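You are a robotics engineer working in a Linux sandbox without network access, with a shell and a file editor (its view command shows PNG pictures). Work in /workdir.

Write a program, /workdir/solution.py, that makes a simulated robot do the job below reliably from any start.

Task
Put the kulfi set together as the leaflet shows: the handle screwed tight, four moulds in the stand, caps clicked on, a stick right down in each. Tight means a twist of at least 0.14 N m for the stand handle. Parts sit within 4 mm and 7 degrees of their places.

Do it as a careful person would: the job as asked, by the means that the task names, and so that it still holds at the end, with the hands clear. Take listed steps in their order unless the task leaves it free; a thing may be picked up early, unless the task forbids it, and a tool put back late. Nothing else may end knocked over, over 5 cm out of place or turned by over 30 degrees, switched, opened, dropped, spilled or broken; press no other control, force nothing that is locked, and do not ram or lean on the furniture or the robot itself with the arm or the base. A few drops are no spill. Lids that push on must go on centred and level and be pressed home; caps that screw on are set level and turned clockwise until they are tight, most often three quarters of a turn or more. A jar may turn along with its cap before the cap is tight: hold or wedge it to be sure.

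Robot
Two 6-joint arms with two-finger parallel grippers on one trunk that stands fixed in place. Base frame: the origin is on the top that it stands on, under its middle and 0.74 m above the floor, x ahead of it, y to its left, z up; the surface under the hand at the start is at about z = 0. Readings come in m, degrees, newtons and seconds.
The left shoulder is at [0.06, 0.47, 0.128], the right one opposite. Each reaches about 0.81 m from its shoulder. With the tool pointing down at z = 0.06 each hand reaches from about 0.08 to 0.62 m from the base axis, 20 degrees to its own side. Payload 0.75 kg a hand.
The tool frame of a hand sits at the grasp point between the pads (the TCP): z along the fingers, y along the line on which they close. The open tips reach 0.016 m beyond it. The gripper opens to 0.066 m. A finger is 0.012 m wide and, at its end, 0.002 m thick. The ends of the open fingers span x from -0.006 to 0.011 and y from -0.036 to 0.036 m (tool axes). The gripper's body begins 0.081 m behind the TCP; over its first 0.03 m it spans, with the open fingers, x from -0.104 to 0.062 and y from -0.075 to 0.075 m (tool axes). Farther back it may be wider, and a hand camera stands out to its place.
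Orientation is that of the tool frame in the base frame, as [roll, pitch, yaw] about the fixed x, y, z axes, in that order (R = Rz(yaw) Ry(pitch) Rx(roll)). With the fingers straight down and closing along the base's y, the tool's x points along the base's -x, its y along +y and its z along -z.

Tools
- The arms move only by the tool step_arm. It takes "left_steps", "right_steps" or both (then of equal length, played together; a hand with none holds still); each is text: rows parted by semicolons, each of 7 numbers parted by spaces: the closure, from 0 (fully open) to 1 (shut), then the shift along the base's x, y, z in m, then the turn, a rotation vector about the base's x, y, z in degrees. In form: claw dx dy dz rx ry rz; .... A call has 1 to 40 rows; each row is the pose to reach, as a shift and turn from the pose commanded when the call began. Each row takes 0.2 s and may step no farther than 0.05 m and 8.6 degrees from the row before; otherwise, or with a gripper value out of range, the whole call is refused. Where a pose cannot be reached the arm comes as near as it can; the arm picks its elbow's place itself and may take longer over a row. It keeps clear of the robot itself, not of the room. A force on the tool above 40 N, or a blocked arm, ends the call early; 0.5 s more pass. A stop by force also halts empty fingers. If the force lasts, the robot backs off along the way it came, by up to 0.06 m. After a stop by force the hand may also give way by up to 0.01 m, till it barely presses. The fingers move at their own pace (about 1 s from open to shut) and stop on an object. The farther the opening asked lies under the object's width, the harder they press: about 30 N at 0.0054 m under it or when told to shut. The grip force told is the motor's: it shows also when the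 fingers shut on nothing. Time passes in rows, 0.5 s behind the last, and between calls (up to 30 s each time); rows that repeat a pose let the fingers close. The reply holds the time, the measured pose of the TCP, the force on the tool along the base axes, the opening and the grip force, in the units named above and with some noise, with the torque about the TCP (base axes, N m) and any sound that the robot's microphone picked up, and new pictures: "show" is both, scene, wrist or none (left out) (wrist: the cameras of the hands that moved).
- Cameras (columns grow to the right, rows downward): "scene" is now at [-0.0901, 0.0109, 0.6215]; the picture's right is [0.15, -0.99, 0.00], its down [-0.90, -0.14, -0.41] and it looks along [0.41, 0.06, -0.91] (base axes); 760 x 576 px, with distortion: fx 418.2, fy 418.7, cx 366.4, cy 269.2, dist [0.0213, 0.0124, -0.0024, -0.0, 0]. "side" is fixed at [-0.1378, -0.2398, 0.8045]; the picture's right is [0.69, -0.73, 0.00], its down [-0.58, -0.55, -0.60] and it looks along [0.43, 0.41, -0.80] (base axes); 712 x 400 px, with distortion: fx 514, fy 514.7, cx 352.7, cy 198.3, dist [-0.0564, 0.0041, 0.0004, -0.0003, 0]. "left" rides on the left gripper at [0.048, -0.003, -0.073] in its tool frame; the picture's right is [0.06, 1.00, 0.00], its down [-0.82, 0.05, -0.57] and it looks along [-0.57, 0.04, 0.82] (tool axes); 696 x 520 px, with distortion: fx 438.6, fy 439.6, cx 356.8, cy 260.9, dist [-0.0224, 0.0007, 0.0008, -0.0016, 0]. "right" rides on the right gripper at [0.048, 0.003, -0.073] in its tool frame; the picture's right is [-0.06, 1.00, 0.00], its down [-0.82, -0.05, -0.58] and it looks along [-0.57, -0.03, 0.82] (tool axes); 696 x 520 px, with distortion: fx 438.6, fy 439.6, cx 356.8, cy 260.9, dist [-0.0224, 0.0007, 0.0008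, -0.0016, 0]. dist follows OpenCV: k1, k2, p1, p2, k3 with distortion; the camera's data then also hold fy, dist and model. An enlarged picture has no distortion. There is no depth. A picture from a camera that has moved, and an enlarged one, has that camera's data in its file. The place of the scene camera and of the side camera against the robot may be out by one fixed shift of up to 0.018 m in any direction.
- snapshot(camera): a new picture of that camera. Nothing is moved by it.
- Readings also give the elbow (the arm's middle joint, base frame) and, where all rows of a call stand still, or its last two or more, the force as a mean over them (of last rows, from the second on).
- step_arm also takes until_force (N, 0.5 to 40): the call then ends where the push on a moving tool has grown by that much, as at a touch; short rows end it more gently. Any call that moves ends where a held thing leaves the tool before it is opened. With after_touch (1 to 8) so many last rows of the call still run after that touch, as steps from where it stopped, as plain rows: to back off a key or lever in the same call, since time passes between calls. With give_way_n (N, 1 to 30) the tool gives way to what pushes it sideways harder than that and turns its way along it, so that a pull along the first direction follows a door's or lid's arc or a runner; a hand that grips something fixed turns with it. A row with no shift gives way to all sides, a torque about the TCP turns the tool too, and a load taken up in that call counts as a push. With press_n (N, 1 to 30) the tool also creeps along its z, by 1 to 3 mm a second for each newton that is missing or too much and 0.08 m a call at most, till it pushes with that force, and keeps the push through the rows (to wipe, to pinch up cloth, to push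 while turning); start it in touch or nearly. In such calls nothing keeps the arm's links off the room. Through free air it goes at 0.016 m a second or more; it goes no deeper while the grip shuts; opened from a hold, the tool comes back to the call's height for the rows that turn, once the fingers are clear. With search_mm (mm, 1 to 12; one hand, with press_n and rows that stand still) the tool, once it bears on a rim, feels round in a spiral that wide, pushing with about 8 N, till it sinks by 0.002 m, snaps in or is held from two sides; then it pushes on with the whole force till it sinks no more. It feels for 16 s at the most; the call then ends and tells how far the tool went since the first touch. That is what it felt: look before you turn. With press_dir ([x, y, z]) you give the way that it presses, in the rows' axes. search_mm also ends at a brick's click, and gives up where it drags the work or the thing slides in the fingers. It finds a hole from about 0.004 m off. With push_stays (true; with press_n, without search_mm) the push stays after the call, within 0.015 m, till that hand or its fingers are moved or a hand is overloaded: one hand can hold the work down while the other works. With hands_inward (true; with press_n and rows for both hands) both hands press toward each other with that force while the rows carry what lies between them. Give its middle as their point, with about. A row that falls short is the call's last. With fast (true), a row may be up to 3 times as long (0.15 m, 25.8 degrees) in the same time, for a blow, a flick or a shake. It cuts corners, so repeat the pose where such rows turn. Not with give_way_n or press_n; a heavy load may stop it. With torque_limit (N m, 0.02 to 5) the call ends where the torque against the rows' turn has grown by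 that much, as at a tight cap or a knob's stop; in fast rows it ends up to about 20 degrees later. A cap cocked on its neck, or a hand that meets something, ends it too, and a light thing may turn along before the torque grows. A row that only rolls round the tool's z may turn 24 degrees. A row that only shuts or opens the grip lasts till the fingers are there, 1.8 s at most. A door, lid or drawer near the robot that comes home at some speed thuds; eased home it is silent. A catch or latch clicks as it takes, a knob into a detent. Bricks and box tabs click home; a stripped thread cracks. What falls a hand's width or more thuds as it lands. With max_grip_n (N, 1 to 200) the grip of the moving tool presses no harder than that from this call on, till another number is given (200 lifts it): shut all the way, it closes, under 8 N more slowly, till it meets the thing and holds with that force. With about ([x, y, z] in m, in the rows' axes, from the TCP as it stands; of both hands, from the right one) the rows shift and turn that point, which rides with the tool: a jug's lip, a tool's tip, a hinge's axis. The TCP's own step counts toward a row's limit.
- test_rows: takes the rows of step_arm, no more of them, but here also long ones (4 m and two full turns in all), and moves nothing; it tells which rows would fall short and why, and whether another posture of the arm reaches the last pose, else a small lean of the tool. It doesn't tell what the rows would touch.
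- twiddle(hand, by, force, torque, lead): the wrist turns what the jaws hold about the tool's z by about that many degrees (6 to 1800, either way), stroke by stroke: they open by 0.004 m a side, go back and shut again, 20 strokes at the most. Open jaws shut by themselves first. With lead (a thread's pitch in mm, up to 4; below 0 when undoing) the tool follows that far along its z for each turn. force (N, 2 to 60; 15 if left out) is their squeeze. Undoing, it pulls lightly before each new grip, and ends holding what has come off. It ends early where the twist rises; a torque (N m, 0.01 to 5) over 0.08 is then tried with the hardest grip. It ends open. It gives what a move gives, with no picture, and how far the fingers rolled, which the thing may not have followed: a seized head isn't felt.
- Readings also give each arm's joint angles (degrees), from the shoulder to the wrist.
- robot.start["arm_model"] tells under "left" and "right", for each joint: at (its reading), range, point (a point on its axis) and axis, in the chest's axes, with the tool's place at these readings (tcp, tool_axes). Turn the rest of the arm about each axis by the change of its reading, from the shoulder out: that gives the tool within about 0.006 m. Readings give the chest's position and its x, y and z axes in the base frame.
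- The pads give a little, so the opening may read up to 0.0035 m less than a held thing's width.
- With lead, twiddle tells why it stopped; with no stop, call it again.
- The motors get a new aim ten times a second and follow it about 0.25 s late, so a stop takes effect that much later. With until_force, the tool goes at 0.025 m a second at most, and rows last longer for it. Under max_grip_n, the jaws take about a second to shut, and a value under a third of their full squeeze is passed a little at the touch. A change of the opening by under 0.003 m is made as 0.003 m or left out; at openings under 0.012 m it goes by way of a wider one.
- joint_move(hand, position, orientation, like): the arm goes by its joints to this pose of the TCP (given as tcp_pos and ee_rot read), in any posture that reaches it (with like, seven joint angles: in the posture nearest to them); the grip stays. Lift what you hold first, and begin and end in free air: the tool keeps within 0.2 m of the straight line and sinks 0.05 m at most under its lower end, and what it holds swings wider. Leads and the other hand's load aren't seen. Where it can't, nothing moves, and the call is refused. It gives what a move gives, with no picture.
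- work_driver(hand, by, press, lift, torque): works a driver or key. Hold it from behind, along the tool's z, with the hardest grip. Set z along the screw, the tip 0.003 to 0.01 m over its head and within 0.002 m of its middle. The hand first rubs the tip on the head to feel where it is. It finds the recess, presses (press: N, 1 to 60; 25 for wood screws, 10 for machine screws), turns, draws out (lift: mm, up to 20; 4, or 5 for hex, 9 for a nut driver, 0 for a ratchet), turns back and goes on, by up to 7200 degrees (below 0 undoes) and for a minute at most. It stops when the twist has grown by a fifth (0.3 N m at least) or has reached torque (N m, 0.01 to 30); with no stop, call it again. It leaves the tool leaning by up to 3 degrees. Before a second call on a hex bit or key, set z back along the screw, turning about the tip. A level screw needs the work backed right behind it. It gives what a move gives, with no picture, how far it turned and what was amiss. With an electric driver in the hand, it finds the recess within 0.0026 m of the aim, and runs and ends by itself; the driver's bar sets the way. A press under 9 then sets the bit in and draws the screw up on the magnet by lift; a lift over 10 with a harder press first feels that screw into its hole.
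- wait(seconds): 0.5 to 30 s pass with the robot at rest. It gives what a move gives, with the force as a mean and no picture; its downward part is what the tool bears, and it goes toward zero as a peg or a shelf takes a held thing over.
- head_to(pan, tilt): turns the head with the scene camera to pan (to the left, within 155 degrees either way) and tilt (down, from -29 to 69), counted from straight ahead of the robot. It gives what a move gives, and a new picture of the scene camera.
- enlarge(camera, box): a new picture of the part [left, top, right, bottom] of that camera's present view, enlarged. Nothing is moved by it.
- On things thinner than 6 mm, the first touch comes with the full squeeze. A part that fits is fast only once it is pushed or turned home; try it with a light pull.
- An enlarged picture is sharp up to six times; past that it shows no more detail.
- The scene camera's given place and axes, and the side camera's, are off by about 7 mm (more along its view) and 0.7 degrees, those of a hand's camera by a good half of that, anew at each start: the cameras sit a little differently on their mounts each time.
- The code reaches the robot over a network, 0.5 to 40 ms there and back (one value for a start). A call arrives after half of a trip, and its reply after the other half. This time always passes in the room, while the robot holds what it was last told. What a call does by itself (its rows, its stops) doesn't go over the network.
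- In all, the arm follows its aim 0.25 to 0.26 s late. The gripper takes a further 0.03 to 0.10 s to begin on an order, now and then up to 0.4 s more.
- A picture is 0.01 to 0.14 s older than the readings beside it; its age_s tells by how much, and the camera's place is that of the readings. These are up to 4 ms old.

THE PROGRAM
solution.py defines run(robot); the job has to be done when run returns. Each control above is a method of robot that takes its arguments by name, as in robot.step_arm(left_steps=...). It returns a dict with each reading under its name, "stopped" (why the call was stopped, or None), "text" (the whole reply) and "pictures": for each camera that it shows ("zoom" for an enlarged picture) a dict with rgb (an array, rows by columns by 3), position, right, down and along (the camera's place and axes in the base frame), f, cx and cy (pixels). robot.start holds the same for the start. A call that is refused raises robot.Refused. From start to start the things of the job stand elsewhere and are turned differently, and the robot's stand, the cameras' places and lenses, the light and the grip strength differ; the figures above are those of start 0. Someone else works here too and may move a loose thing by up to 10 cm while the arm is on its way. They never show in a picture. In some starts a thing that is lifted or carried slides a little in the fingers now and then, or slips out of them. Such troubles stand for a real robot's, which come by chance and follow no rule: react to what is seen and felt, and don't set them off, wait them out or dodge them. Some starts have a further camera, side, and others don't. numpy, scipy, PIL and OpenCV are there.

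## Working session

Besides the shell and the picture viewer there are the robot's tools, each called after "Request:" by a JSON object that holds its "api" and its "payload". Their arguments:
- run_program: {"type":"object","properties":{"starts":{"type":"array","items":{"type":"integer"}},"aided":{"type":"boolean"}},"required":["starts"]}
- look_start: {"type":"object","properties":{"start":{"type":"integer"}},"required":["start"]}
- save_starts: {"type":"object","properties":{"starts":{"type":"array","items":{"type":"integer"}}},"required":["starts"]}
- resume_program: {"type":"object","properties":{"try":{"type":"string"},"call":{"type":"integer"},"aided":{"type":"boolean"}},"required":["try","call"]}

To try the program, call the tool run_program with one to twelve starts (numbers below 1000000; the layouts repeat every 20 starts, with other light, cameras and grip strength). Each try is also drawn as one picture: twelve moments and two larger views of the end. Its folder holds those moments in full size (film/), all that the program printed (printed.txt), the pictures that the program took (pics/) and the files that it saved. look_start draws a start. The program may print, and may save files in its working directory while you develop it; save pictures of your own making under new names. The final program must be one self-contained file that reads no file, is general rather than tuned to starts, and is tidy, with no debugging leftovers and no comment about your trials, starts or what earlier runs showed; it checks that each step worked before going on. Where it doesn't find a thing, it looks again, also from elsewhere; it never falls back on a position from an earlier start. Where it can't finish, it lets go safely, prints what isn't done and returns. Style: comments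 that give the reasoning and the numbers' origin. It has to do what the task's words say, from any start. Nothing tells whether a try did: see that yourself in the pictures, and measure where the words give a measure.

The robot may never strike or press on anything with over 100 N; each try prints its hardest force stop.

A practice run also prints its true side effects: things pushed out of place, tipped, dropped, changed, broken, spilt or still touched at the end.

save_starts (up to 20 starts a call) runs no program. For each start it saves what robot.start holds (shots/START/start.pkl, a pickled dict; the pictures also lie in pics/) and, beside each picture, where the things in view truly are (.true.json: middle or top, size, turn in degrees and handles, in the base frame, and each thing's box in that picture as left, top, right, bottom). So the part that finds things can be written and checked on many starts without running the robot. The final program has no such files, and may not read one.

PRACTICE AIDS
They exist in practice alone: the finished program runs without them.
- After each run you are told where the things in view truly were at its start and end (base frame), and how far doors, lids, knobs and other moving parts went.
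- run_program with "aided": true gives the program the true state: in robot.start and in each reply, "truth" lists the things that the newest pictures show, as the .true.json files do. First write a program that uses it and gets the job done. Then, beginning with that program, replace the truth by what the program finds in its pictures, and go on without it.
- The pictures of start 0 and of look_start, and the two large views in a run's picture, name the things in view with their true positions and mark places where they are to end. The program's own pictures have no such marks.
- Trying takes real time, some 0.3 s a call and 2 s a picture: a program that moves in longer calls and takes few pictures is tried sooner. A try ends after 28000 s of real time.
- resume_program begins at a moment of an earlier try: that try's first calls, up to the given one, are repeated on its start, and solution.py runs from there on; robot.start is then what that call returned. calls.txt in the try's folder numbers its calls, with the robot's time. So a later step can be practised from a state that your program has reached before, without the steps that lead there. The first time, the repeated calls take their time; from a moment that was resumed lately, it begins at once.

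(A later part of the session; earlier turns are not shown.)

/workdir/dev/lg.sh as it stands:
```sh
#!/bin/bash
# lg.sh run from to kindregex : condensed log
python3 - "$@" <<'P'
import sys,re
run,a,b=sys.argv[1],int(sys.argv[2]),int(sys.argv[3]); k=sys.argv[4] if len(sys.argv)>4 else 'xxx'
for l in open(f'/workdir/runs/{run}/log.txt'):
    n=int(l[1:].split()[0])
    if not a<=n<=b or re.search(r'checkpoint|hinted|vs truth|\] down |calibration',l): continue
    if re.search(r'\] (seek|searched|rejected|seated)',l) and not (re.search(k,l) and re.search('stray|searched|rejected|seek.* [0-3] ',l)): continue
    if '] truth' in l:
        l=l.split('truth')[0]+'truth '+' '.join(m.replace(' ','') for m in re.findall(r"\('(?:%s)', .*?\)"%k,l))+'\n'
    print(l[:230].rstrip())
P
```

```bash
cd /workdir/runs && ../dev/lg.sh 025_start139 545 900 "stick" | sed -E 's/ z\(/z(/g' | cut -c1-200
```

```text
[547 925s] searched stick 0.88/53 (224.5,-230.8,3.9)z(-0.2,-0.1,1.00) 0.85/54 (270.5,-231.0,3.9)z(-1.0,-1.2,1.00) 0.83/54 (311.8,-228.1,3.9)z(-0.6,-0.8,1.00) 0.88/53 (224.4,-230.7,3.9)z(-0.1,-0.1,1.00
[547 925s] rejected stick (282.6,-264.0,5.7)z(46.2,7.9,0.57)
[547 925s] seek stick (356.6,-270.6,6.6)z(-56.8,7.6,-0.00) None stray
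[554 944s] examined stick 0.72 (356.6,-270.6,6.6)z(-56.8,7.6,-0.00) (209.0,-251.7,7.5)z(56.5,-4.4,0.15) [ 0.2755 -0.2569  0.0178]
[555 944s] truth ('stick',[215,-230,72],0,-90.0) ('stick',[260,-232,72],1,-90.0) ('stick',[303,-230,72],2,-90.0) ('stick',[300,-266,6],90,85.0)
[555 944s] PLAN stick 0.6 (311.8,-228.1,3.9)z(-0.6,-0.8,1.00) right 45 1
[558 963s] sight stick 0.82 [ 2.   1.  -0.7]mm [ 0.4 -0.7 -0.1]deg
[560 965s] sight stick 0.81 [-0.1  0.2  0.2]mm [-0.  0. -0.]deg
[565 971s] gripped stick 0.0034 [-0.1  1.2 -0.6]mm [-0.2 -0.2 -0.1]deg
[567 973s] in hand stick 0.84 [ 0.9 -1.6 -0.8]mm [ 0.5  0.7 -0.5]deg 0.0034
[568 974s] DROP stick (317.3,-190.1,75.9)z(-1.4,0.1,1.00)
[570 977s] TROUBLE drill
[571 977s] truth ('stick',[213,-228,72],2,-90.0) ('stick',[260,-232,72],1,-90.0) ('stick',[237,-188,28],71,-141.0) ('stick',[300,-266,6],90,85.0)
[580 985s] seek stick (214.2,-251.9,7.9)z(56.5,-4.3,0.15) None stray
[580 985s] searched stick 0.83/52 (220.1,-227.3,4.0)z(-0.0,-0.0,1.00) 0.83/54 (270.4,-231.1,3.9)z(-1.0,-1.1,1.00) 0.83/52 (220.1,-227.2,4.0)z(-0.0,-0.1,1.00) 0.84/55 (267.8,-228.7,5.3)z(-0.2,-1.9,1.00
[580 985s] seek stick (251.4,-223.4,5.8)z(-8.8,46.0,0.58) None stray
[587 1006s] examined stick 0.71 (214.2,-251.9,7.9)z(56.5,-4.3,0.15) (351.3,-262.1,31.1)z(-56.6,3.7,-0.14) [ 0.2846 -0.2578  0.0215]
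[588 1006s] truth ('stick',[213,-228,72],2,-90.0) ('stick',[260,-232,72],1,-90.0) ('stick',[237,-188,28],71,-141.0) ('stick',[300,-266,6],90,85.0)
[594 1024s] examined stick 0.77 (251.4,-223.4,5.8)z(-8.8,46.0,0.58) (264.7,-144.1,8.8)z(-20.5,-49.6,0.35) [ 0.2405 -0.2026  0.0324]
[595 1024s] truth ('stick',[213,-228,72],2,-90.0) ('stick',[260,-232,72],1,-90.0) ('stick',[237,-188,28],71,-141.0) ('stick',[300,-266,6],90,85.0)
[595 1024s] PLAN stick 0.8 (267.8,-228.7,5.3)z(-0.2,-1.9,1.00) right 45 1
[598 1039s] sight stick 0.81 [ 1.5 -0.2 -0.4]mm [ 0.1 -0.1 -0. ]deg
[600 1041s] sight stick 0.81 [-0.5  0.3 -1.5]mm [0.2 0.2 0.1]deg
[603 1045s] gripped stick 0.0036 [ 0.4  0.4 -1. ]mm [ 0.1 -0.  -0. ]deg
[605 1047s] in hand stick 0.84 [-0.9 -0.6  0.8]mm [ 0.1 -0.3 -0.1]deg 0.0036
[607 1051s] in hand stick 0.83 [ 0.8  0.4 -0.8]mm [-0.1  0.5  0.1]deg 0.0036
[608 1051s] cap by head 0.78 [ 0.5 -0.7  0. ]mm [ 0.  -0.3  0. ]deg
[608 1051s] stick by head 0.83 [ 0.5 -1.6  0. ]mm [-0.7 -0.2 -0. ]deg
[619 1066s] landed [-0.1 -1.  -0.3]mm [-0.5 -0.2  0.1]deg
[622 1070s] sight stick 0.8 [-0.3  0.9  0.5]mm [-0.3  0.6  0. ]deg
[622 1070s] placed [ 0.  -1.3  0.1]mm [-0.8  0.4 13.5]deg
[622 1070s] PLAN stick 0.8 (220.1,-227.3,4.0)z(-0.0,-0.0,1.00) right 45 0
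[625 1080s] sight stick 0.83 [ 1.8 -0.4 -0.4]mm [ 0.3 -0.6 -0. ]deg
[627 1082s] sight stick 0.82 [ 0.1 -0.5 -0.1]mm [-0.1 -0.2 -0. ]deg
[630 1087s] gripped stick 0.0036 [-0.1  0.3 -1.8]mm [-0.2  0.3 -0.3]deg
[632 1089s] in hand stick 0.83 [ 1.6 -0.2 -1.2]mm [ 0.   0.8 -0. ]deg 0.0036
[633 1092s] DROP stick (248.5,1.7,144.5)z(-0.5,0.1,1.00)
[635 1095s] TROUBLE drill
[636 1095s] truth ('stick',[207,75,2],90,29.0) ('stick',[327,29,76],2,-77.0) ('stick',[237,-188,28],71,-142.0) ('stick',[300,-267,6],90,85.0)
[645 1103s] seek stick (266.0,-144.9,8.4)z(-21.1,-49.3,0.35) None stray
[645 1103s] seek stick (355.6,-262.8,31.0)z(-56.6,4.3,-0.14) None stray
[645 1103s] searched stick 0.81/67 (355.6,-262.8,31.0)z(-56.6,4.3,-0.14) 0.82/95 (266.0,-144.9,8.4)z(-21.1,-49.3,0.35) 0.84/99 (181.3,133.8,0.5)z(21.2,-50.9,0.27) 0.83/97 (244.8,20.3,2.2)z(-32.6,44.6,
[645 1103s] seek stick (181.3,133.8,0.5)z(21.2,-50.9,0.27) None stray
[652 1123s] examined stick 0.8 (266.0,-144.9,8.4)z(-21.1,-49.3,0.35) (222.2,-247.7,49.6)z(20.5,50.0,-0.33) [ 0.2463 -0.1888  0.0273]
[653 1123s] truth ('stick',[207,75,2],90,29.0) ('stick',[327,29,76],2,-77.0) ('stick',[237,-188,28],71,-142.0) ('stick',[300,-267,6],90,85.0)
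[659 1137s] examined stick 0.68 (355.6,-262.8,31.0)z(-56.6,4.3,-0.14) (349.2,-263.8,20.7)z(-56.8,4.3,-0.10) [ 0.2822 -0.2587  0.0137]
[660 1137s] truth ('stick',[207,75,2],90,29.0) ('stick',[327,29,76],2,-77.0) ('stick',[237,-188,28],71,-142.0) ('stick',[300,-267,6],90,85.0)
[668 1160s] examined stick 0.83 (181.3,133.8,0.5)z(21.2,-50.9,0.27) (247.4,15.9,2.2)z(-28.2,49.8,0.00) [0.2141 0.0746 0.0024]
[669 1160s] truth ('stick',[207,75,2],90,29.0) ('stick',[327,29,76],2,-77.0) ('stick',[237,-188,28],71,-142.0) ('stick',[300,-267,6],90,85.0)
[669 1160s] PLAN stick 1.6 (270.4,-129.8,4.9)z(-20.5,-50.0,0.33) right 65 0
[674 1183s] sight stick 0.78 [ 0.4 -0.5 -0.1]mm [ 0.5 -0.2 -0.3]deg
[676 1185s] sight stick 0.77 [-0.6  0.  -0.4]mm [ 0.1 -0.   0. ]deg
[681 1191s] gripped stick 0.0036 [ 0.8 -1.  -1.2]mm [-0.2 -0.2  0.3]deg
[683 1193s] in hand stick 0.8 [ 0.4 -0.1 -0.6]mm [-0.   0.1  0.1]deg 0.0036
[686 1203s] in hand stick 0.84 [ 1.  -0.1 -1.2]mm [ 0.   0.7 -0.1]deg 0.0036
[687 1203s] cap by head 0.8 [-1.2  0.4  0. ]mm [ 0.1 -0.2  0. ]deg
[687 1203s] stick by head 0.82 [-0.4 -0.7 -0.2]mm [ 0.4  0.1 -0. ]deg
[701 1222s] landed [ 1.7 -1.1  0. ]mm [-0.5 -0.4 -0.4]deg
[704 1225s] sight stick 0.82 [ 0.3 -0.5 -0.1]mm [ 0.4 -1.2  0.4]deg
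[704 1225s] placed [ 2.9 -2.7 -0.1]mm [  1.4  -1.7 -56.4]deg
[704 1225s] PLAN stick 2.8 (247.4,15.9,2.2)z(-28.2,49.8,0.00) left 65 3
[710 1250s] sight stick 0.78 [-0.   0.   0.2]mm [0.5 0.3 0.4]deg
[712 1251s] sight stick 0.75 [-1.4 -0.9 -0.3]mm [ 0.2  0.1 -1. ]deg
[718 1259s] gripped stick 0.0 [-2.5 -1.6  3.7]mm [-0.5 -0.1 -0.6]deg
[719 1260s] TROUBLE the fingers closed to 0 mm on the stick
[720 1260s] truth ('stick',[207,75,2],90,29.0) ('stick',[327,29,76],2,-77.0) ('stick',[257,50,75],3,112.0) ('stick',[300,-267,6],90,85.0)
[730 1274s] seek stick (246.4,15.2,3.1)z(-28.6,49.7,0.01) None stray
[730 1274s] seek stick (344.3,-266.2,19.9)z(-56.7,6.2,-0.09) None stray
[737 1291s] examined stick 0.84 (246.4,15.2,3.1)z(-28.6,49.7,0.01) (180.8,132.3,1.1)z(28.2,-49.9,0.01) [0.214  0.0735 0.0017]
[738 1291s] truth ('stick',[207,75,2],90,29.0) ('stick',[327,29,76],2,-77.0) ('stick',[257,50,75],3,112.0) ('stick',[300,-267,6],90,85.0)
[746 1314s] examined stick 0.7 (344.3,-266.2,19.9)z(-56.7,6.2,-0.09) (375.4,-270.5,23.7)z(-56.7,5.0,-0.12) [ 0.3087 -0.2646  0.0157]
[747 1314s] truth ('stick',[207,75,2],90,29.0) ('stick',[327,29,76],2,-77.0) ('stick',[257,50,75],3,112.0) ('stick',[300,-267,6],90,85.0)
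[747 1314s] PLAN stick 4.5 (241.9,-258.7,7.6)z(56.7,-5.0,0.12) right 45 3
[750 1327s] sight stick 0.79 [ 5.7 -2.9 -0.1]mm [0.  0.3 0.6]deg
[752 1329s] sight stick 0.77 [-2.2  0.  -0.3]mm [ 0.2  2.1 -0. ]deg
[755 1334s] gripped stick 0.0027 [-0.3  1.1  1.4]mm [0.1 0.1 0.1]deg
[757 1335s] in hand stick 0.67 [-6.3 -1.8  7. ]mm [ 0.7 -2.9 -0.6]deg 0.0027
[758 1340s] TROUBLE the right arm was stopped: stopped in row 14 (right hand): the held thing left the tool; the commanded pose is now the measured one
[759 1340s] truth ('stick',[206,75,2],90,28.0) ('stick',[324,70,77],25,-46.0) ('stick',[257,72,75],3,121.0) ('stick',[294,-215,2],90,-82.0)
[768 1346s] seek stick (180.5,133.7,1.7)z(27.3,-50.4,0.01) None stray
[768 1346s] searched stick 0.92/86 (180.5,133.7,1.7)z(27.3,-50.4,0.01) 0.79/93 (183.3,5.9,6.3)z(54.6,9.5,0.25) 0.78/97 (190.8,7.1,5.9)z(46.1,8.9,0.57) 0.76/96 (211.7,10.4,5.4)z(46.0,8.9,0.57) 0.78/88 
[768 1346s] seek stick (183.3,5.9,6.3)z(54.6,9.5,0.25) None stray
[768 1346s] seek stick (211.7,10.4,5.4)z(46.0,8.9,0.57) None stray
[776 1378s] examined stick 0.82 (180.5,133.7,1.7)z(27.3,-50.4,0.01) (245.3,15.0,1.9)z(-27.4,50.3,0.00) [0.213  0.0743 0.002 ]
[777 1378s] truth ('stick',[206,75,2],90,28.0) ('stick',[324,70,77],25,-46.0) ('stick',[257,72,75],3,121.0) ('stick',[294,-215,2],90,-82.0)
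[783 1399s] examined stick 0.76 (183.3,5.9,6.3)z(54.6,9.5,0.25) (182.4,6.4,11.9)z(56.5,8.8,0.06) [0.249  0.0167 0.016 ]
[784 1399s] truth ('stick',[206,75,2],90,28.0) ('stick',[324,70,77],25,-46.0) ('stick',[257,72,75],3,121.0) ('stick',[294,-215,2],90,-82.0)
[791 1423s] examined stick 0.75 (211.7,10.4,5.4)z(46.0,8.9,0.57) (177.9,8.0,47.0)z(56.4,10.2,-0.03) [0.2443 0.02   0.0453]
[792 1423s] truth ('stick',[206,75,2],90,28.0) ('stick',[324,70,77],25,-46.0) ('stick',[257,72,75],3,121.0) ('stick',[294,-215,2],90,-82.0)
[792 1423s] PLAN stick 0.8 (310.7,32.1,43.5)z(-56.4,-10.2,0.03) right 75 2
[797 1448s] sight stick 0.7 [  8.5 -14.8  -0. ]mm [-0.   0.  -0.1]deg
[799 1449s] sight stick 0.69 [ 2.4 -0.6  0.3]mm [-0.2  0.8  0.4]deg
[801 1451s] sight stick 0.72 [ 5.2 -0.9  0.1]mm [-0.   0.1  0. ]deg
[804 1455s] gripped stick 0.0 [1.2 0.7 0.3]mm [ 0.2  0.1 -0.4]deg
[805 1457s] TROUBLE the fingers closed to 0 mm on the stick
[806 1457s] truth ('stick',[206,75,2],90,28.0) ('stick',[324,70,77],25,-46.0) ('stick',[257,72,75],3,121.0) ('stick',[294,-215,2],90,-82.0)
[815 1468s] seek stick (244.8,14.9,2.7)z(-27.5,50.3,0.00) None stray
[815 1468s] seek stick (184.2,6.4,11.4)z(56.4,9.3,0.06) None stray
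[815 1468s] searched stick 0.92/87 (244.8,14.9,2.7)z(-27.5,50.3,0.00) 0.86/92 (184.2,6.4,11.4)z(56.4,9.3,0.06) 0.79/97 (178.9,-10.8,6.9)z(-4.0,-47.0,0.57) 0.79/87 (180.6,5.4,6.2)z(54.4,9.5,0.27) 0.78/
[815 1468s] seek stick (178.9,-10.8,6.9)z(-4.0,-47.0,0.57) None stray
[822 1487s] examined stick 0.84 (244.8,14.9,2.7)z(-27.5,50.3,0.00) (181.2,133.1,1.6)z(27.2,-50.4,0.00) [0.2133 0.0737 0.0016]
[823 1487s] truth ('stick',[206,75,2],90,28.0) ('stick',[324,70,77],25,-46.0) ('stick',[257,72,75],3,121.0) ('stick',[294,-215,2],90,-82.0)
[830 1507s] examined stick 0.76 (184.2,6.4,11.4)z(56.4,9.3,0.06) (300.9,27.4,39.7)z(-56.4,-9.7,0.03) [0.2344 0.0161 0.0417]
[831 1507s] truth ('stick',[206,75,2],90,28.0) ('stick',[324,70,77],25,-46.0) ('stick',[257,72,75],3,121.0) ('stick',[294,-215,2],90,-82.0)
[839 1534s] examined stick 0.8 (178.9,-10.8,6.9)z(-4.0,-47.0,0.57) (204.0,-162.5,7.4)z(-9.6,56.5,0.02) [ 0.1927 -0.0959  0.0085]
[840 1534s] truth ('stick',[206,75,2],90,28.0) ('stick',[324,70,77],25,-46.0) ('stick',[257,72,75],3,121.0) ('stick',[294,-215,2],90,-82.0)
[840 1534s] PLAN stick 1.0 (300.9,27.4,39.7)z(-56.4,-9.7,0.03) right 90 2
[843 1547s] sight stick 0.56 [ 8.  -6.7  0.2]mm [-0.   0.1  3. ]deg
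[845 1548s] sight stick 0.69 [15.3  0.8  0. ]mm [-0.   0.  -0.5]deg
[847 1549s] sight stick 0.69 [2.5 2.  0. ]mm [ 0.  -0.   0.9]deg
[849 1551s] sight stick 0.71 [ 6.4 -3.4  0.1]mm [-0.   0.1 -2.2]deg
[855 1558s] gripped stick 0.0 [ 1.3 -2.6 -2.8]mm [-0.6  0.1 -0.1]deg
[856 1560s] TROUBLE the fingers closed to 0 mm on the stick
[857 1560s] truth ('stick',[206,75,2],90,28.0) ('stick',[324,70,77],25,-46.0) ('stick',[257,72,75],3,121.0) ('stick',[294,-215,2],90,-82.0)
[866 1571s] seek stick (180.3,133.6,2.4)z(27.5,-50.3,-0.00) None stray
[866 1571s] seek stick (201.9,-156.0,8.6)z(-9.5,56.5,0.01) None stray
[866 1571s] searched stick 0.92/86 (180.3,133.6,2.4)z(27.5,-50.3,-0.00) 0.85/97 (201.9,-156.0,8.6)z(-9.5,56.5,0.01) 0.78/97 (190.9,7.1,6.0)z(46.2,8.8,0.57) 0.80/93 (183.4,5.9,6.3)z(54.6,9.5,0.26) 0.78
[866 1571s] seek stick (190.9,7.1,6.0)z(46.2,8.8,0.57) None stray
[873 1589s] examined stick 0.83 (180.3,133.6,2.4)z(27.5,-50.3,-0.00) (245.2,15.1,1.8)z(-27.5,50.3,0.00) [0.2129 0.0744 0.0019]
[874 1589s] truth ('stick',[206,75,2],90,28.0) ('stick',[324,70,77],25,-46.0) ('stick',[257,72,75],3,121.0) ('stick',[294,-215,2],90,-82.0)
[882 1612s] examined stick 0.82 (201.9,-156.0,8.6)z(-9.5,56.5,0.01) (207.2,-181.3,4.8)z(-9.6,56.5,0.03) [ 0.1959 -0.1148  0.0066]
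[883 1612s] truth ('stick',[206,75,2],90,28.0) ('stick',[324,70,77],25,-46.0) ('stick',[257,72,75],3,121.0) ('stick',[294,-215,2],90,-82.0)
[892 1644s] examined stick 0.74 (190.9,7.1,6.0)z(46.2,8.8,0.57) (164.4,3.9,43.6)z(56.5,9.1,-0.04) [0.231  0.0146 0.0411]
[893 1644s] truth ('stick',[206,75,2],90,28.0) ('stick',[324,70,77],25,-46.0) ('stick',[257,72,75],3,121.0) ('stick',[294,-215,2],90,-82.0)
[893 1644s] PLAN stick 1.0 (297.6,25.3,38.7)z(-56.5,-9.1,0.04) right 90 2
[898 1670s] sight stick 0.51 [ 7.7 -8.   0.1]mm [-0.   0.2  1.6]deg
[900 1671s] sight stick 0.63 [12.6  2.8  0.3]mm [-0.   0.   1.9]deg
```

```bash
cd /workdir && ls && wc -l src/* && ls dev && ls runs 2>/dev/null | tail
```

```text
dev
m.png
m0.png
m1.png
mont.py
pics
runs
shots
solution.py
solution_024.py
src
src_v1
src_v2
src_v3
start0
   530 src/p1_base.py
   334 src/p2_arm.py
   175 src/p3_room.py
   143 src/p4_sense.py
   116 src/p5_find.py
   266 src/p6_cell.py
   221 src/p7_hands.py
   336 src/p8_job.py
  2121 total
__pycache__
a1.py
a2.py
a3.py
a4.py
a5.py
a6.py
a7.py
a8.py
b1.py
b2.py
b3.py
build.py
c1.py
c2.py
cal1.pkl
drill.sh
ed.py
fing.pkl
full.sh
g1.py
g2.py
g3.py
g4.py
h1.py
harness.py
kin0.py
l2.py
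l3.py
leads.py
lg.sh
lib0.py
mock.py
pic.py
plot.py
r1.py
res.sh
s1.py
s2.py
s3.py
s4.py
t1.py
t2.py
t3.py
t4.py
vis0.py
x1.py
x2.py
025_start132
025_start133
025_start134
025_start135
025_start136
025_start137
025_start138
025_start139
025_start145
025_start147
```

```bash
cd /workdir && cat src/p1*
```

```text
"""Puts the kulfi set together: handle, four moulds, four caps, four sticks."""
import collections
import copy
import itertools

import cv2
import numpy as np
from scipy.optimize import least_squares
from scipy.sparse.csgraph import dijkstra
from scipy.spatial.distance import cdist
from scipy.spatial.transform import Rotation

MM = 1e-3
DEG = np.pi / 180
X, Y, Z = np.eye(3)


class Trouble(Exception):
    """A step did not work out: the scene has to be looked at afresh."""


def first(item):
    return item[0]


def second(item):
    return item[1]


# ---------------------------------------------------------------------------------------------
# Poses: 4 x 4 matrices; small differences between them as (shift, rotation vector), base axes
# ---------------------------------------------------------------------------------------------

def rot(vector):
    return cv2.Rodrigues(np.asarray(vector, float))[0]


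def pose(R=None, p=(0, 0, 0)):
    T = np.eye(4)
    if R is not None:
        T[:3, :3] = R
    T[:3, 3] = p
    return T


def shift(p):
    return pose(None, p)


def lifted(T, height):
    return shift(height * Z) @ T


def spin(angle):
    return pose(rot(angle * Z))


def inv(T):
    return pose(T[:3, :3].T, -T[:3, :3].T @ T[:3, 3])


def place(T, points):
    """Points moved by a pose, or one point moved by each of many poses."""
    return np.asarray(points) @ np.swapaxes(T[..., :3, :3], -1, -2) + T[..., :3, 3]


def nudge(T, step):
    return pose(rot(step[3:]) @ T[:3, :3], T[:3, 3] + step[:3])


def gap(A, B):
    """The step that nudges pose A onto pose B."""
    return np.r_[B[:3, 3] - A[:3, 3], Rotation.from_matrix(B[:3, :3] @ A[:3, :3].T).as_rotvec()]


def unit(v):
    return v / (np.linalg.norm(v, axis=-1, keepdims=True) + 1e-12)


def angle_between(a, b):
    return np.arccos(np.clip(unit(a) @ unit(b), -1, 1))


def swing(a, b):
    """The shortest rotation that takes direction a to direction b."""
    return rot(unit(np.cross(a, b)) * angle_between(a, b))


def heading_of(v):
    return np.arctan2(v[1], v[0])


def on_table(T):
    """The same place and turn, but level and on the table top."""
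    return shift(T[:3, 3] * (1, 1, 0)) @ spin(heading_of(T[:3, 0]))


def hand_axes(heading, tilt):
    """Fingers down but for a lean towards the heading; they close level, the camera is behind."""
    return rot(heading * Z) @ rot(-tilt * Y) @ np.diag([-1.0, 1.0, -1.0])


def belief(across, along, tilt, twist, R=np.eye(3), pivot=np.zeros(3)):
    """Information matrix of a pose that is known to these tolerances about the z axis of R.

    The shifts are those of the pivot, a point given from the pose's origin in base axes.
    """
    at_pivot = np.eye(6)
    at_pivot[:3, 3:] = np.cross(np.eye(3), pivot).T
    axes = np.kron(np.eye(2), R.T) @ at_pivot
    return axes.T @ np.diag(np.array([across, across, along, tilt, tilt, twist]) ** -2.0) @ axes


# ---------------------------------------------------------------------------------------------
# Shapes
# ---------------------------------------------------------------------------------------------

RIM, SIDE = 1, 2    # a profile's corner shows as a circle; the band after it shows as an outline


def outside(*excess):
    """Distance to a box or cylinder, from how far a point lies beyond it along each of its axes."""
    excess = np.array(excess)
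    return np.linalg.norm(np.maximum(excess, 0), axis=0) + np.minimum(excess.max(axis=0), 0)


class Turned:
    """A body made of solids of revolution, each (x, y, profile of (radius, height, flags)) in mm.

    `bulk` is a few cylinders (x, y, radius, bottom, top) round it, for keeping clear of it.
    """

    def __init__(self, solids, bulk):
        self.solids = solids
        self.corners = np.array([(x, y, r, z) for x, y, row in solids for r, z, _ in row]) * MM
        self.flags = np.array([flag for _, _, row in solids for _, _, flag in row])
        ends = np.cumsum([len(row) for _, _, row in solids]) - 1
        self.bands = np.setdiff1d(np.arange(len(self.flags)), ends)
        self.bulk = np.array(bulk) * MM
        self.skin = np.array([(x + r * np.cos(a), y + r * np.sin(a), z) for x, y, r, bottom, top in self.bulk
                              for z in np.linspace(bottom, top, 2 + int((top - bottom) / (14 * MM)))
                              for a in np.linspace(0, 2 * np.pi, 3 + int(r / (2.5 * MM)), endpoint=False)])
        self.height = self.corners[:, 3].max()
        self.middle = self.height / 2 * Z
        self.size = np.linalg.norm(self.skin - self.middle, axis=1).max()

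    def distance(self, points):
        x, y, z = points.T[:, :, None]
        cx, cy, radius, bottom, top = self.bulk.T
        return outside(np.hypot(x - cx, y - cy) - radius, np.maximum(bottom - z, z - top)).min(axis=1)

    def edges(self, eye, step):
        """Points on the edges that show from the eye, and the edges' directions there."""
        points, tangents = [], []
        for x, y, r, z in self.corners[self.flags & RIM > 0]:
            a = np.linspace(0, 2 * np.pi, max(10, int(2 * np.pi * r / step)), endpoint=False)
            points.append(np.c_[x + r * np.cos(a), y + r * np.sin(a), np.full(len(a), z)])
            tangents.append(np.c_[-np.sin(a), np.cos(a), np.zeros(len(a))])
        for i in np.flatnonzero(self.flags & SIDE):
            (x, y, r0, z0), (_, _, r1, z1) = self.corners[i:i + 2]
            to_eye = eye[:2] - (x, y)
            cosine = (r0 + (r1 - r0) / (z1 - z0) * (eye[2] - z0)) / (np.hypot(*to_eye) + 1e-9)
            if abs(cosine) >= 1:
                continue
            count = max(2, int(abs(z1 - z0) / step))
            for a in heading_of(to_eye) + np.arccos(cosine) * np.array([1, -1]):
                out = np.array([np.cos(a), np.sin(a), 0])
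                line = (r1 - r0) * out + (z1 - z0) * Z
                points.append((x, y, z0) + r0 * out + np.outer(np.arange(0.5, count) / count, line))
                tangents.append(np.tile(unit(line), (count, 1)))
        points, tangents = np.concatenate(points), np.concatenate(tangents)
        shown = ~self.hides(eye, points)
        return points[shown], tangents[shown]

    def hides(self, eye, points):
        """Whether the ray from the eye meets one of the body's cones or flats before the point."""
        rays = unit(points - eye)
        reach = np.linalg.norm(points - eye, axis=1)[:, None] - 0.4 * MM
        dx, dy, dz = rays.T[:, :, None]
        x, y, r0, z0 = self.corners[self.bands].T
        r1, z1 = self.corners[self.bands + 1, 2:].T
        ox, oy, flat = eye[0] - x, eye[1] - y, z0 == z1
        with np.errstate(all='ignore'):
            t = (z0 - eye[2]) / dz
            r = np.hypot(ox + t * dx, oy + t * dy)
            hit = flat & ((r - r0) * (r - r1) <= 0) & (t > 0) & (t < reach)
            slope = (r1 - r0) / (z1 - z0)
            r = r0 + slope * (eye[2] - z0)
            a = dx ** 2 + dy ** 2 - (slope * dz) ** 2
            b = ox * dx + oy * dy - r * slope * dz
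            root = np.sqrt(b ** 2 - a * (ox ** 2 + oy ** 2 - r ** 2))
            for t in ((-b - root) / a, (-b + root) / a):
                z = eye[2] + t * dz
                hit |= ~flat & ((z - z0) * (z - z1) <= 0) & (t > 0) & (t < reach)
        return hit.any(axis=1)


class Wires:
    """A body known only by some straight edges, each a pair of points in mm."""

    def __init__(self, lines):
        self.lines = np.array(lines, float) * MM
        self.middle = self.lines.mean(axis=(0, 1))
        self.size = np.linalg.norm(self.lines - self.middle, axis=2).max()

    def edges(self, eye, step):
        points, tangents = [], []
        for a, b in self.lines:
            count = max(4, int(np.linalg.norm(b - a) / step))
            points.append(a + np.outer(np.arange(1, count) / count, b - a))
            tangents.append(np.tile(unit(b - a), (count - 1, 1)))
        return np.concatenate(points), np.concatenate(tangents)


class Furniture(Wires):
    """A thing that is only kept clear of: edges to find it by, and boxes (two corners, mm) round it."""

    def __init__(self, lines, boxes):
        super().__init__(lines)
        boxes = np.array(boxes) * MM
        self.low, self.high = boxes.min(axis=1), boxes.max(axis=1)
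        self.skin = np.array([corner for box in boxes for corner in itertools.product(*box.T)])
        self.size = np.linalg.norm(self.skin - self.middle, axis=1).max()

    def distance(self, points):
        excess = np.maximum(self.low - points[:, None], points[:, None] - self.high)
        return outside(*np.moveaxis(excess, -1, 0)).min(axis=1)

    def hides(self, eye, points):
        """As for a turned body; a point that only just dips into a box is taken to rest on it."""
        rays = unit(points - eye)[:, None] + 1e-9
        a, b = (self.low - eye) / rays, (self.high - eye) / rays
        enter, leave = np.minimum(a, b).max(axis=2), np.maximum(a, b).min(axis=2)
        reach = np.linalg.norm(points - eye, axis=1)[:, None] - 6 * MM
        return ((0 < enter) & (enter < leave) & (enter < reach)).any(axis=1)


def frame_lines(x, y, z, corner=0):
    """The sides of a level rectangle with these half sizes, less its rounded corners."""
    return np.array([[(-x + corner, side * y, z), (x - corner, side * y, z)] for side in (1, -1)]
                    + [[(side * x, -y + corner, z), (side * x, y - corner, z)] for side in (1, -1)], float)


def tray_boxes(x, y):
    """A tray's floor, 4 mm thick, and its rim, 5 mm wide and 12 mm high."""
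    return ([[(-x, -y, 0), (x, y, 4)]] + [[(-x, side * y, 0), (x, side * (y - 5), 12)] for side in (1, -1)]
            + [[(side * x, -y, 0), (side * (x - 5), y, 12)] for side in (1, -1)])


# The parts' sizes, in mm, were measured by fitting these profiles to close pictures from many
# sides. Each part's z is its axis, pointing up once it is in its place, from z = 0 at its foot.
RINGS = [(51 * np.cos(a), 51 * np.sin(a)) for a in np.array([45, 135, 225, 315]) * DEG]
STAND = Turned(
    [(0, 0, [(75.7, 0, RIM), (75.7, 4, RIM), (9, 4, RIM | SIDE), (9, 50, 0), (13, 50, 0),
             (13, 54, RIM), (3, 54, SIDE), (3, 62, 0), (2, 63, RIM), (0, 63, 0)])]
    + [(x, y, [(18.1, 50, RIM), (22.3, 50, RIM), (22.3, 53.4, 0), (22, 54, RIM), (19.1, 54, RIM),
               (18.1, 53.2, 0), (18.1, 50, 0)]) for x, y in RINGS]
    + [(x, y, [(17.6, 4, RIM), (17.6, 9, RIM), (15.8, 9, RIM), (12.8, 6, 0), (12.8, 4, RIM)])
       for x, y in RINGS],
    [(0, 0, 76, 0, 9), (0, 0, 13, 0, 54), (0, 0, 3, 54, 63)]
    + [(x * share, y * share, radius, 50, 54) for x, y in RINGS for share, radius in ((1, 22.3), (0.4, 6))])
HANDLE = Turned(
    [(0, 0, [(0, 0, 0), (9.5, 0, RIM | SIDE), (9.5, 11.6, RIM), (5, 16.2, RIM | SIDE), (5, 100, 0),
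             (13.7, 103, RIM | SIDE), (13.7, 119, 0), (12.1, 121, RIM), (0, 121, 0)])],
    [(0, 0, 9.5, 0, 16), (0, 0, 5, 16, 100), (0, 0, 14, 100, 121)])
MOULD = Turned(
    [(0, 0, [(0, 0, 0), (11, 0, RIM | SIDE), (20, 74, SIDE), (20, 88, RIM), (19, 88, RIM),
             (19, 74, 0), (10.4, 4.4, 0), (0, 4.4, 0)])],
    [(0, 0, 14, 0, 24), (0, 0, 17, 24, 49), (0, 0, 20, 49, 88)])
CAP = Turned(
    [(0, 0, [(3.3, 11, RIM), (21, 11, 0), (21, 0, RIM), (23.8, 0, RIM | SIDE), (23.8, 12.9, 0),
             (22.9, 14, RIM), (7.7, 14, RIM | SIDE), (7.7, 22, RIM), (5.4, 22, RIM), (3.3, 15, 0),
             (3.3, 11, 0)])],
    [(0, 0, 24, 0, 14), (0, 0, 8, 14, 22)])
STICK = Turned(
    [(0, 0, [(0, 0, 0), (1.7, 0, RIM), (2.5, 1.5, SIDE), (2.5, 133.5, 0), (1.7, 135, RIM),
             (0, 135, 0)])],
    [(0, 0, 2.5, 0, 135)])
# One tray carries a block with four holes for the sticks and a peg for the handle, the other a
# pair of cradles for each mould.
HOLES, PEG = [(x, -65) for x in (-95, -50, -5, 40)], (98, -65)
CRADLES = [(x, y) for x in (-64, 64) for y in (-40, 40)]
CAP_TRAY = Furniture([*frame_lines(135, 115, 11, 12), *frame_lines(87.5, 15.5, 36) + (-27.5, -65, 0)],
                     tray_boxes(135, 115) + [[(-115, -80.5, 0), (60, -49.5, 36)], [(95, -68, 0), (101, -62, 16)]])
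MOULD_TRAY = Furniture(frame_lines(135, 95, 11, 12),
                       tray_boxes(135, 95) + [[(x + along - 3, y - half, 0), (x + along + 3, y + half, 26)]
                                              for x, y in CRADLES for along, half in ((-30.5, 25), (34.5, 32))])
# The leaflet is found by its outline and the lines between its drawings.
LEAFLET = Furniture([[(0, y, low), (0, y, high)] for y, low, high in (
    (-210, 0, 290), (210, 0, 290), (101, 7, 269), (0, 138, 269), (-101, 138, 269), (-50, 7, 138))]
    + [[(0, -202, z), (0, 202, z)] for z in (0, 138, 269)], [[(-2, -212, -5), (42, 212, 305)]])
SHAPES = {'leaflet': LEAFLET, 'cap tray': CAP_TRAY, 'mould tray': MOULD_TRAY,
          'stand': STAND, 'handle': HANDLE, 'mould': MOULD, 'cap': CAP, 'stick': STICK}
# Where the parts end up, in mm in the stand's frame, in the order of the leaflet's steps.
SEATS = {'handle': [(0, 0, 54)], 'mould': [(x, y, 4) for x, y in RINGS],
         'cap': [(x, y, 82) for x, y in RINGS], 'stick': [(x, y, 8.4) for x, y in RINGS]}


def finger_corners(opening):
    """Corners of both fingers in the tool's frame, in mm: per finger its tip, waist and root.

    The tip and the waist were fitted to the hand cameras' pictures at several openings.
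    """
    levels = [(15, -0.6, 9.3, 0, 1.4), (-25, -15.1, 17.3, 4, 19.3), (-50, -23, 23, 4, 24)]
    return np.array([[(x, side * (opening / 2 / MM - 0.4 + y), z) for z, x0, x1, y0, y1 in levels
                      for x in (x0, x1) for y in (y0, y1)] for side in (1, -1)])


def finger_edges(opening):
    """The fingers' outline as their own camera sees it."""
    return Wires([(f[a], f[b]) for f in finger_corners(opening) for a, b in [(3, 7), (0, 4), (0, 2)]])


class Part:
    """One thing of the set: where it is, and whether a hand holds it or it is in its place."""

    def __init__(self, kind, T):
        self.kind, self.shape, self.T = kind, SHAPES[kind], T
        self.arm = self.grip = None     # the arm that holds it, and how
        self.seat = None        # which of its kind's seats it has on the stand, once it is there
        self.fast = False       # whether it is also screwed or clicked home, where that is needed
        self.stray = None       # until it has been seen from close by: the picture that showed it astray

    def centre(self):
        return place(self.T, self.shape.middle)

    def is_like(self, other):
        return (self.kind == other.kind and np.linalg.norm(self.centre() - other.centre()) < 8 * MM
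                and abs(self.T[:3, 2] @ other.T[:3, 2]) > np.cos(12 * DEG))

    def sits_on(self, seat):
        """Whether it is in a seat of this pose. Until driven home, caps and handle rest 3 to 5 mm high."""
        off = self.centre() - place(seat, self.shape.middle)
        return np.hypot(*off[:2]) < 6 * MM and abs(off[2]) < 7 * MM and angle_between(self.T[:3, 2], Z) < 7 * DEG


# ---------------------------------------------------------------------------------------------
# Seeing: a shape's edges are drawn into a picture and slid onto the edges found there
# ---------------------------------------------------------------------------------------------

def in_sight(eye, points, parts):
    """Which of the points none of the parts hides from the eye."""
    shown, rays = np.ones(len(points), bool), unit(points - eye)
    for part in parts:
        near = shown & (np.linalg.norm(np.cross(rays, part.centre() - eye), axis=1) < part.shape.size)
        if near.any():
            local = inv(part.T)
            shown[near] = ~part.shape.hides(place(local, eye), place(local, points[near]))
    return shown


class View:
    """A picture without its distortion, and the pose T of the camera that took it."""

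    def __init__(self, picture, T=None):
        self.f = np.array([picture['f'], picture.get('fy', picture['f'])])
        self.c = np.array([picture['cx'], picture['cy']])
        self.size = np.array(picture['rgb'].shape[1::-1])
        rgb = picture['rgb']
        if 'dist' in picture:
            K = np.array([[self.f[0], 0, self.c[0]], [0, self.f[1], self.c[1]], [0, 0, 1]])
            maps = cv2.initUndistortRectifyMap(K, np.array(picture['dist'], float), None, K,
                                               tuple(map(int, self.size)), cv2.CV_32FC1)
            rgb = cv2.remap(rgb, *maps, cv2.INTER_CUBIC, borderMode=cv2.BORDER_REPLICATE)
        self.rgb = cv2.GaussianBlur(rgb.astype(np.float32), (0, 0), 0.6)
        self.T = camera_pose(picture) if T is None else T
        self.masked = np.zeros(rgb.shape[:2], bool)     # pixels hidden by the robot itself
        self.changed = None                             # pixels that differ from an earlier picture
        self.maps = {}

    def pixels(self, points):
        local = place(inv(self.T), points)
        return local[..., :2] / np.maximum(local[..., 2:], 5 * MM) * self.f + self.c

    def rays(self, pixels):
        flat = (np.asarray(pixels) - self.c) / self.f
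        return np.concatenate([flat, np.ones_like(flat[..., :1])], axis=-1) @ self.T[:3, :3].T

    def on_level(self, pixels, height):
        rays = self.rays(pixels)
        return self.T[:3, 3] + rays * (height - self.T[2, 3]) / rays[..., 2:]

    def pixel_size(self, point):
        return np.linalg.norm(point - self.T[:3, 3]) / self.f[0]

    def inside(self, pixels, border=4):
        return ((pixels > border) & (pixels < self.size - 1 - border)).all(axis=-1)

    def silhouette(self, points, margin=0):
        """The pixels that the convex body with these corners covers."""
        hull = cv2.convexHull(np.clip(self.pixels(points), -8000, 8000).astype(np.int32))
        covered = cv2.fillConvexPoly(np.zeros(self.masked.shape, np.uint8), hull, 1)
        return cv2.polylines(covered, [hull], True, 1, 2 * margin + 1) > 0

    def at(self, image, points):
        columns, rows = self.pixels(points).astype(int).T
        return image[rows, columns]

    def shows(self, points, others):
        """Which points are in the picture, and hidden neither by the robot nor by the other parts."""
        shown = self.inside(self.pixels(points))
        shown[shown] = ~self.at(self.masked, points[shown])
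        shown[shown] = in_sight(self.T[:3, 3], points[shown], others)
        return shown

    def outline(self, shape, T, others=(), spacing=4):
        """The shape's edge points that this picture shows, their pixels and the edges' normals."""
        step = spacing * self.pixel_size(place(T, shape.middle))
        points, tangents = shape.edges(place(inv(T), self.T[:3, 3]), step)
        points, tangents = place(T, points), tangents @ T[:3, :3].T
        pixels = self.pixels(points)
        along = (self.pixels(points + 0.1 * step * tangents) - pixels) / (0.1 * spacing)
        # A foreshortened edge keeps fewer of its points.
        kept = np.diff(np.linalg.norm(along, axis=1).clip(max=1).cumsum().round(), prepend=0) > 0
        kept[kept] = self.shows(points[kept], others)
        return points[kept], pixels[kept], unit(along[kept])[:, ::-1] * (1, -1)

    def focused(self, region):
        """A copy with all edges blurred away but those in and near this region."""
        solid = (cv2.blur(region.astype(np.float32), (5, 5)) > 0.5).astype(np.float32)
        near = cv2.GaussianBlur(cv2.dilate(solid, np.ones((25, 25))), (0, 0), 3)
        view = copy.copy(self)
        view.rgb, view.maps = cv2.blendLinear(self.rgb, cv2.blur(self.rgb, (41, 41)), near, 1 - near), {}
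        return view

    def match(self, pixels, normals, blur):
        """How far along each normal the picture's edge lies, and how sure that is (0 to 1).

        All edges within a few `blur` pixels get a vote, so none has to be chosen too early.
        """
        reach = max(3, 2.5 * blur) + 2
        offsets = np.arange(-reach, reach + 0.1, 0.5)
        profile = 0
        for aside in (-1.5, 0, 1.5):
            at = (pixels + aside * normals[:, ::-1] * (1, -1))[:, None] + offsets[:, None] * normals[:, None]
            profile += cv2.remap(self.rgb, at.astype(np.float32), None, cv2.INTER_LINEAR,
                                 borderMode=cv2.BORDER_REPLICATE) / 3
        slope = np.linalg.norm(profile[:, 2:] - profile[:, :-2], axis=2)
        a, b, c = slope[:, :-2], slope[:, 1:-1], slope[:, 2:]
        peak = (b > a) & (b >= c)
        where = offsets[2:-2] + 0.25 * peak * (a - c) / np.minimum(a - 2 * b + c, -1e-6)
        # A slope of 8 grey levels a pixel counts half: the grain stays well under that.
        votes = peak * b ** 2 / (b ** 2 + 8 ** 2) * np.exp(-0.5 * (where / blur) ** 2)
        total = votes.sum(axis=1)
        return (votes * where).sum(axis=1) / (total + 1e-9), total / (total + 0.2)

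    def edge_maps(self, shrink):
        """For eight directions, how much edge of that direction each pixel has over its surround."""
        if shrink not in self.maps:
            small = cv2.resize(self.rgb, None, fx=1 / shrink, fy=1 / shrink, interpolation=cv2.INTER_AREA)
            gx, gy = (cv2.Sobel(small, cv2.CV_32F, *order, scale=0.25) for order in ((1, 0), (0, 1)))
            xx, xy, yy = (gx * gx).sum(axis=2), (gx * gy).sum(axis=2), (gy * gy).sum(axis=2)
            self.maps[shrink] = []
            for a in np.arange(8) * np.pi / 8:
                share = np.cos(a) ** 2 * xx + np.sin(2 * a) * xy + np.sin(a) ** 2 * yy
                edge = (share / (xx + yy + 1e-6)) ** 4 * (xx + yy) / (xx + yy + 15 ** 2)
                edge = cv2.GaussianBlur(edge.astype(np.float32), (0, 0), 1)
                self.maps[shrink].append(edge - cv2.GaussianBlur(edge, (0, 0), 6))
        return self.maps[shrink]


def camera_pose(picture):
    axes = np.array([picture['right'], picture['down'], picture['along']], float).T
    return pose(Rotation.from_matrix(axes).as_matrix(), picture['position'])


def slide(view, shape, guesses, reach, others=(), level=True, shrink=2):
    """Slides each guessed pose up to `reach` pixels to where it meets the most edges: merit and pose.

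    A slid pose keeps its height if `level`, else it swings round the camera.
    """
    k = int(reach / shrink) + 1
    maps = [np.pad(edge, k + 1) for edge in view.edge_maps(shrink)]
    for T in guesses:
        _, pixels, normals = view.outline(shape, T, others, spacing=4 * shrink)
        if len(pixels) < 10:
            yield 0, T
            continue
        directions = np.round(np.arctan2(normals[:, 1], normals[:, 0]) * 8 / np.pi).astype(int) % 8
        total = np.zeros((2 * k + 1, 2 * k + 1), np.float32)
        for (u, v), d in zip(np.round((pixels + 0.5) / shrink + 0.5).astype(int), directions):
            total += maps[d][v:v + 2 * k + 1, u:u + 2 * k + 1]
        middle, eye = place(T, shape.middle), view.T[:3, 3]
        pixel = view.pixels(middle) + (np.array(np.unravel_index(total.argmax(), total.shape)[::-1]) - k) * shrink
        if level:
            move = shift(view.on_level(pixel, middle[2]) - middle)
        else:
            move = shift(eye) @ pose(swing(middle - eye, view.rays(pixel))) @ shift(-eye)
        yield total.max() / np.sqrt(len(pixels)), move @ T     # what chance gives grows with the root


def search(*arguments, **options):
    """The slid poses, the best first."""
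    return [T for _, T in sorted(slide(*arguments, **options), key=first, reverse=True)]


# A fitted pose, the share of its edge points that were found, and the number of these points.
Fit = collections.namedtuple('Fit', 'T share count')


def evidence(found):
    """Edge points found beyond the 45 % that chance gives, so a large fit beats a small, lucky one."""
    return (found.share - 0.45) * found.count


def fit(views, shape, T, trust, expected=None, others=(), blurs=(4, 3, 2, 1.5, 1, 1)):
    """Pulls pose T onto the pictures' edges.

    `trust` is the information matrix that holds it to the expected pose (T itself if not given).
    """
    expected = T if expected is None else expected
    for blur in np.repeat(blurs, 2):
        H, g, weights = trust.copy(), trust @ gap(T, expected), []
        for view in views:
            points, pixels, normals = view.outline(shape, T, others)
            if len(points) < 5:
                continue
            miss, weight = view.match(pixels, normals, blur)
            local = place(inv(view.T), points)
            slant = -(normals * local[:, :2]).sum(axis=1) / local[:, 2]
            push = view.f[0] / local[:, 2:] * np.c_[normals, slant] @ view.T[:3, :3].T
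            J = np.c_[push, np.cross(points - T[:3, 3], push)]
            weights.append(weight)
            weight = weight / (2 * blur) ** 2       # neighbouring points err together
            H += J.T @ (J * weight[:, None])
            g += J.T @ (weight * miss)
        if sum(map(len, weights)) < 15:
            return Fit(T, 0.0, 0)
        T, weights = nudge(T, np.linalg.solve(H, g)), np.concatenate(weights)
    return Fit(T, weights.mean(), len(weights))
```

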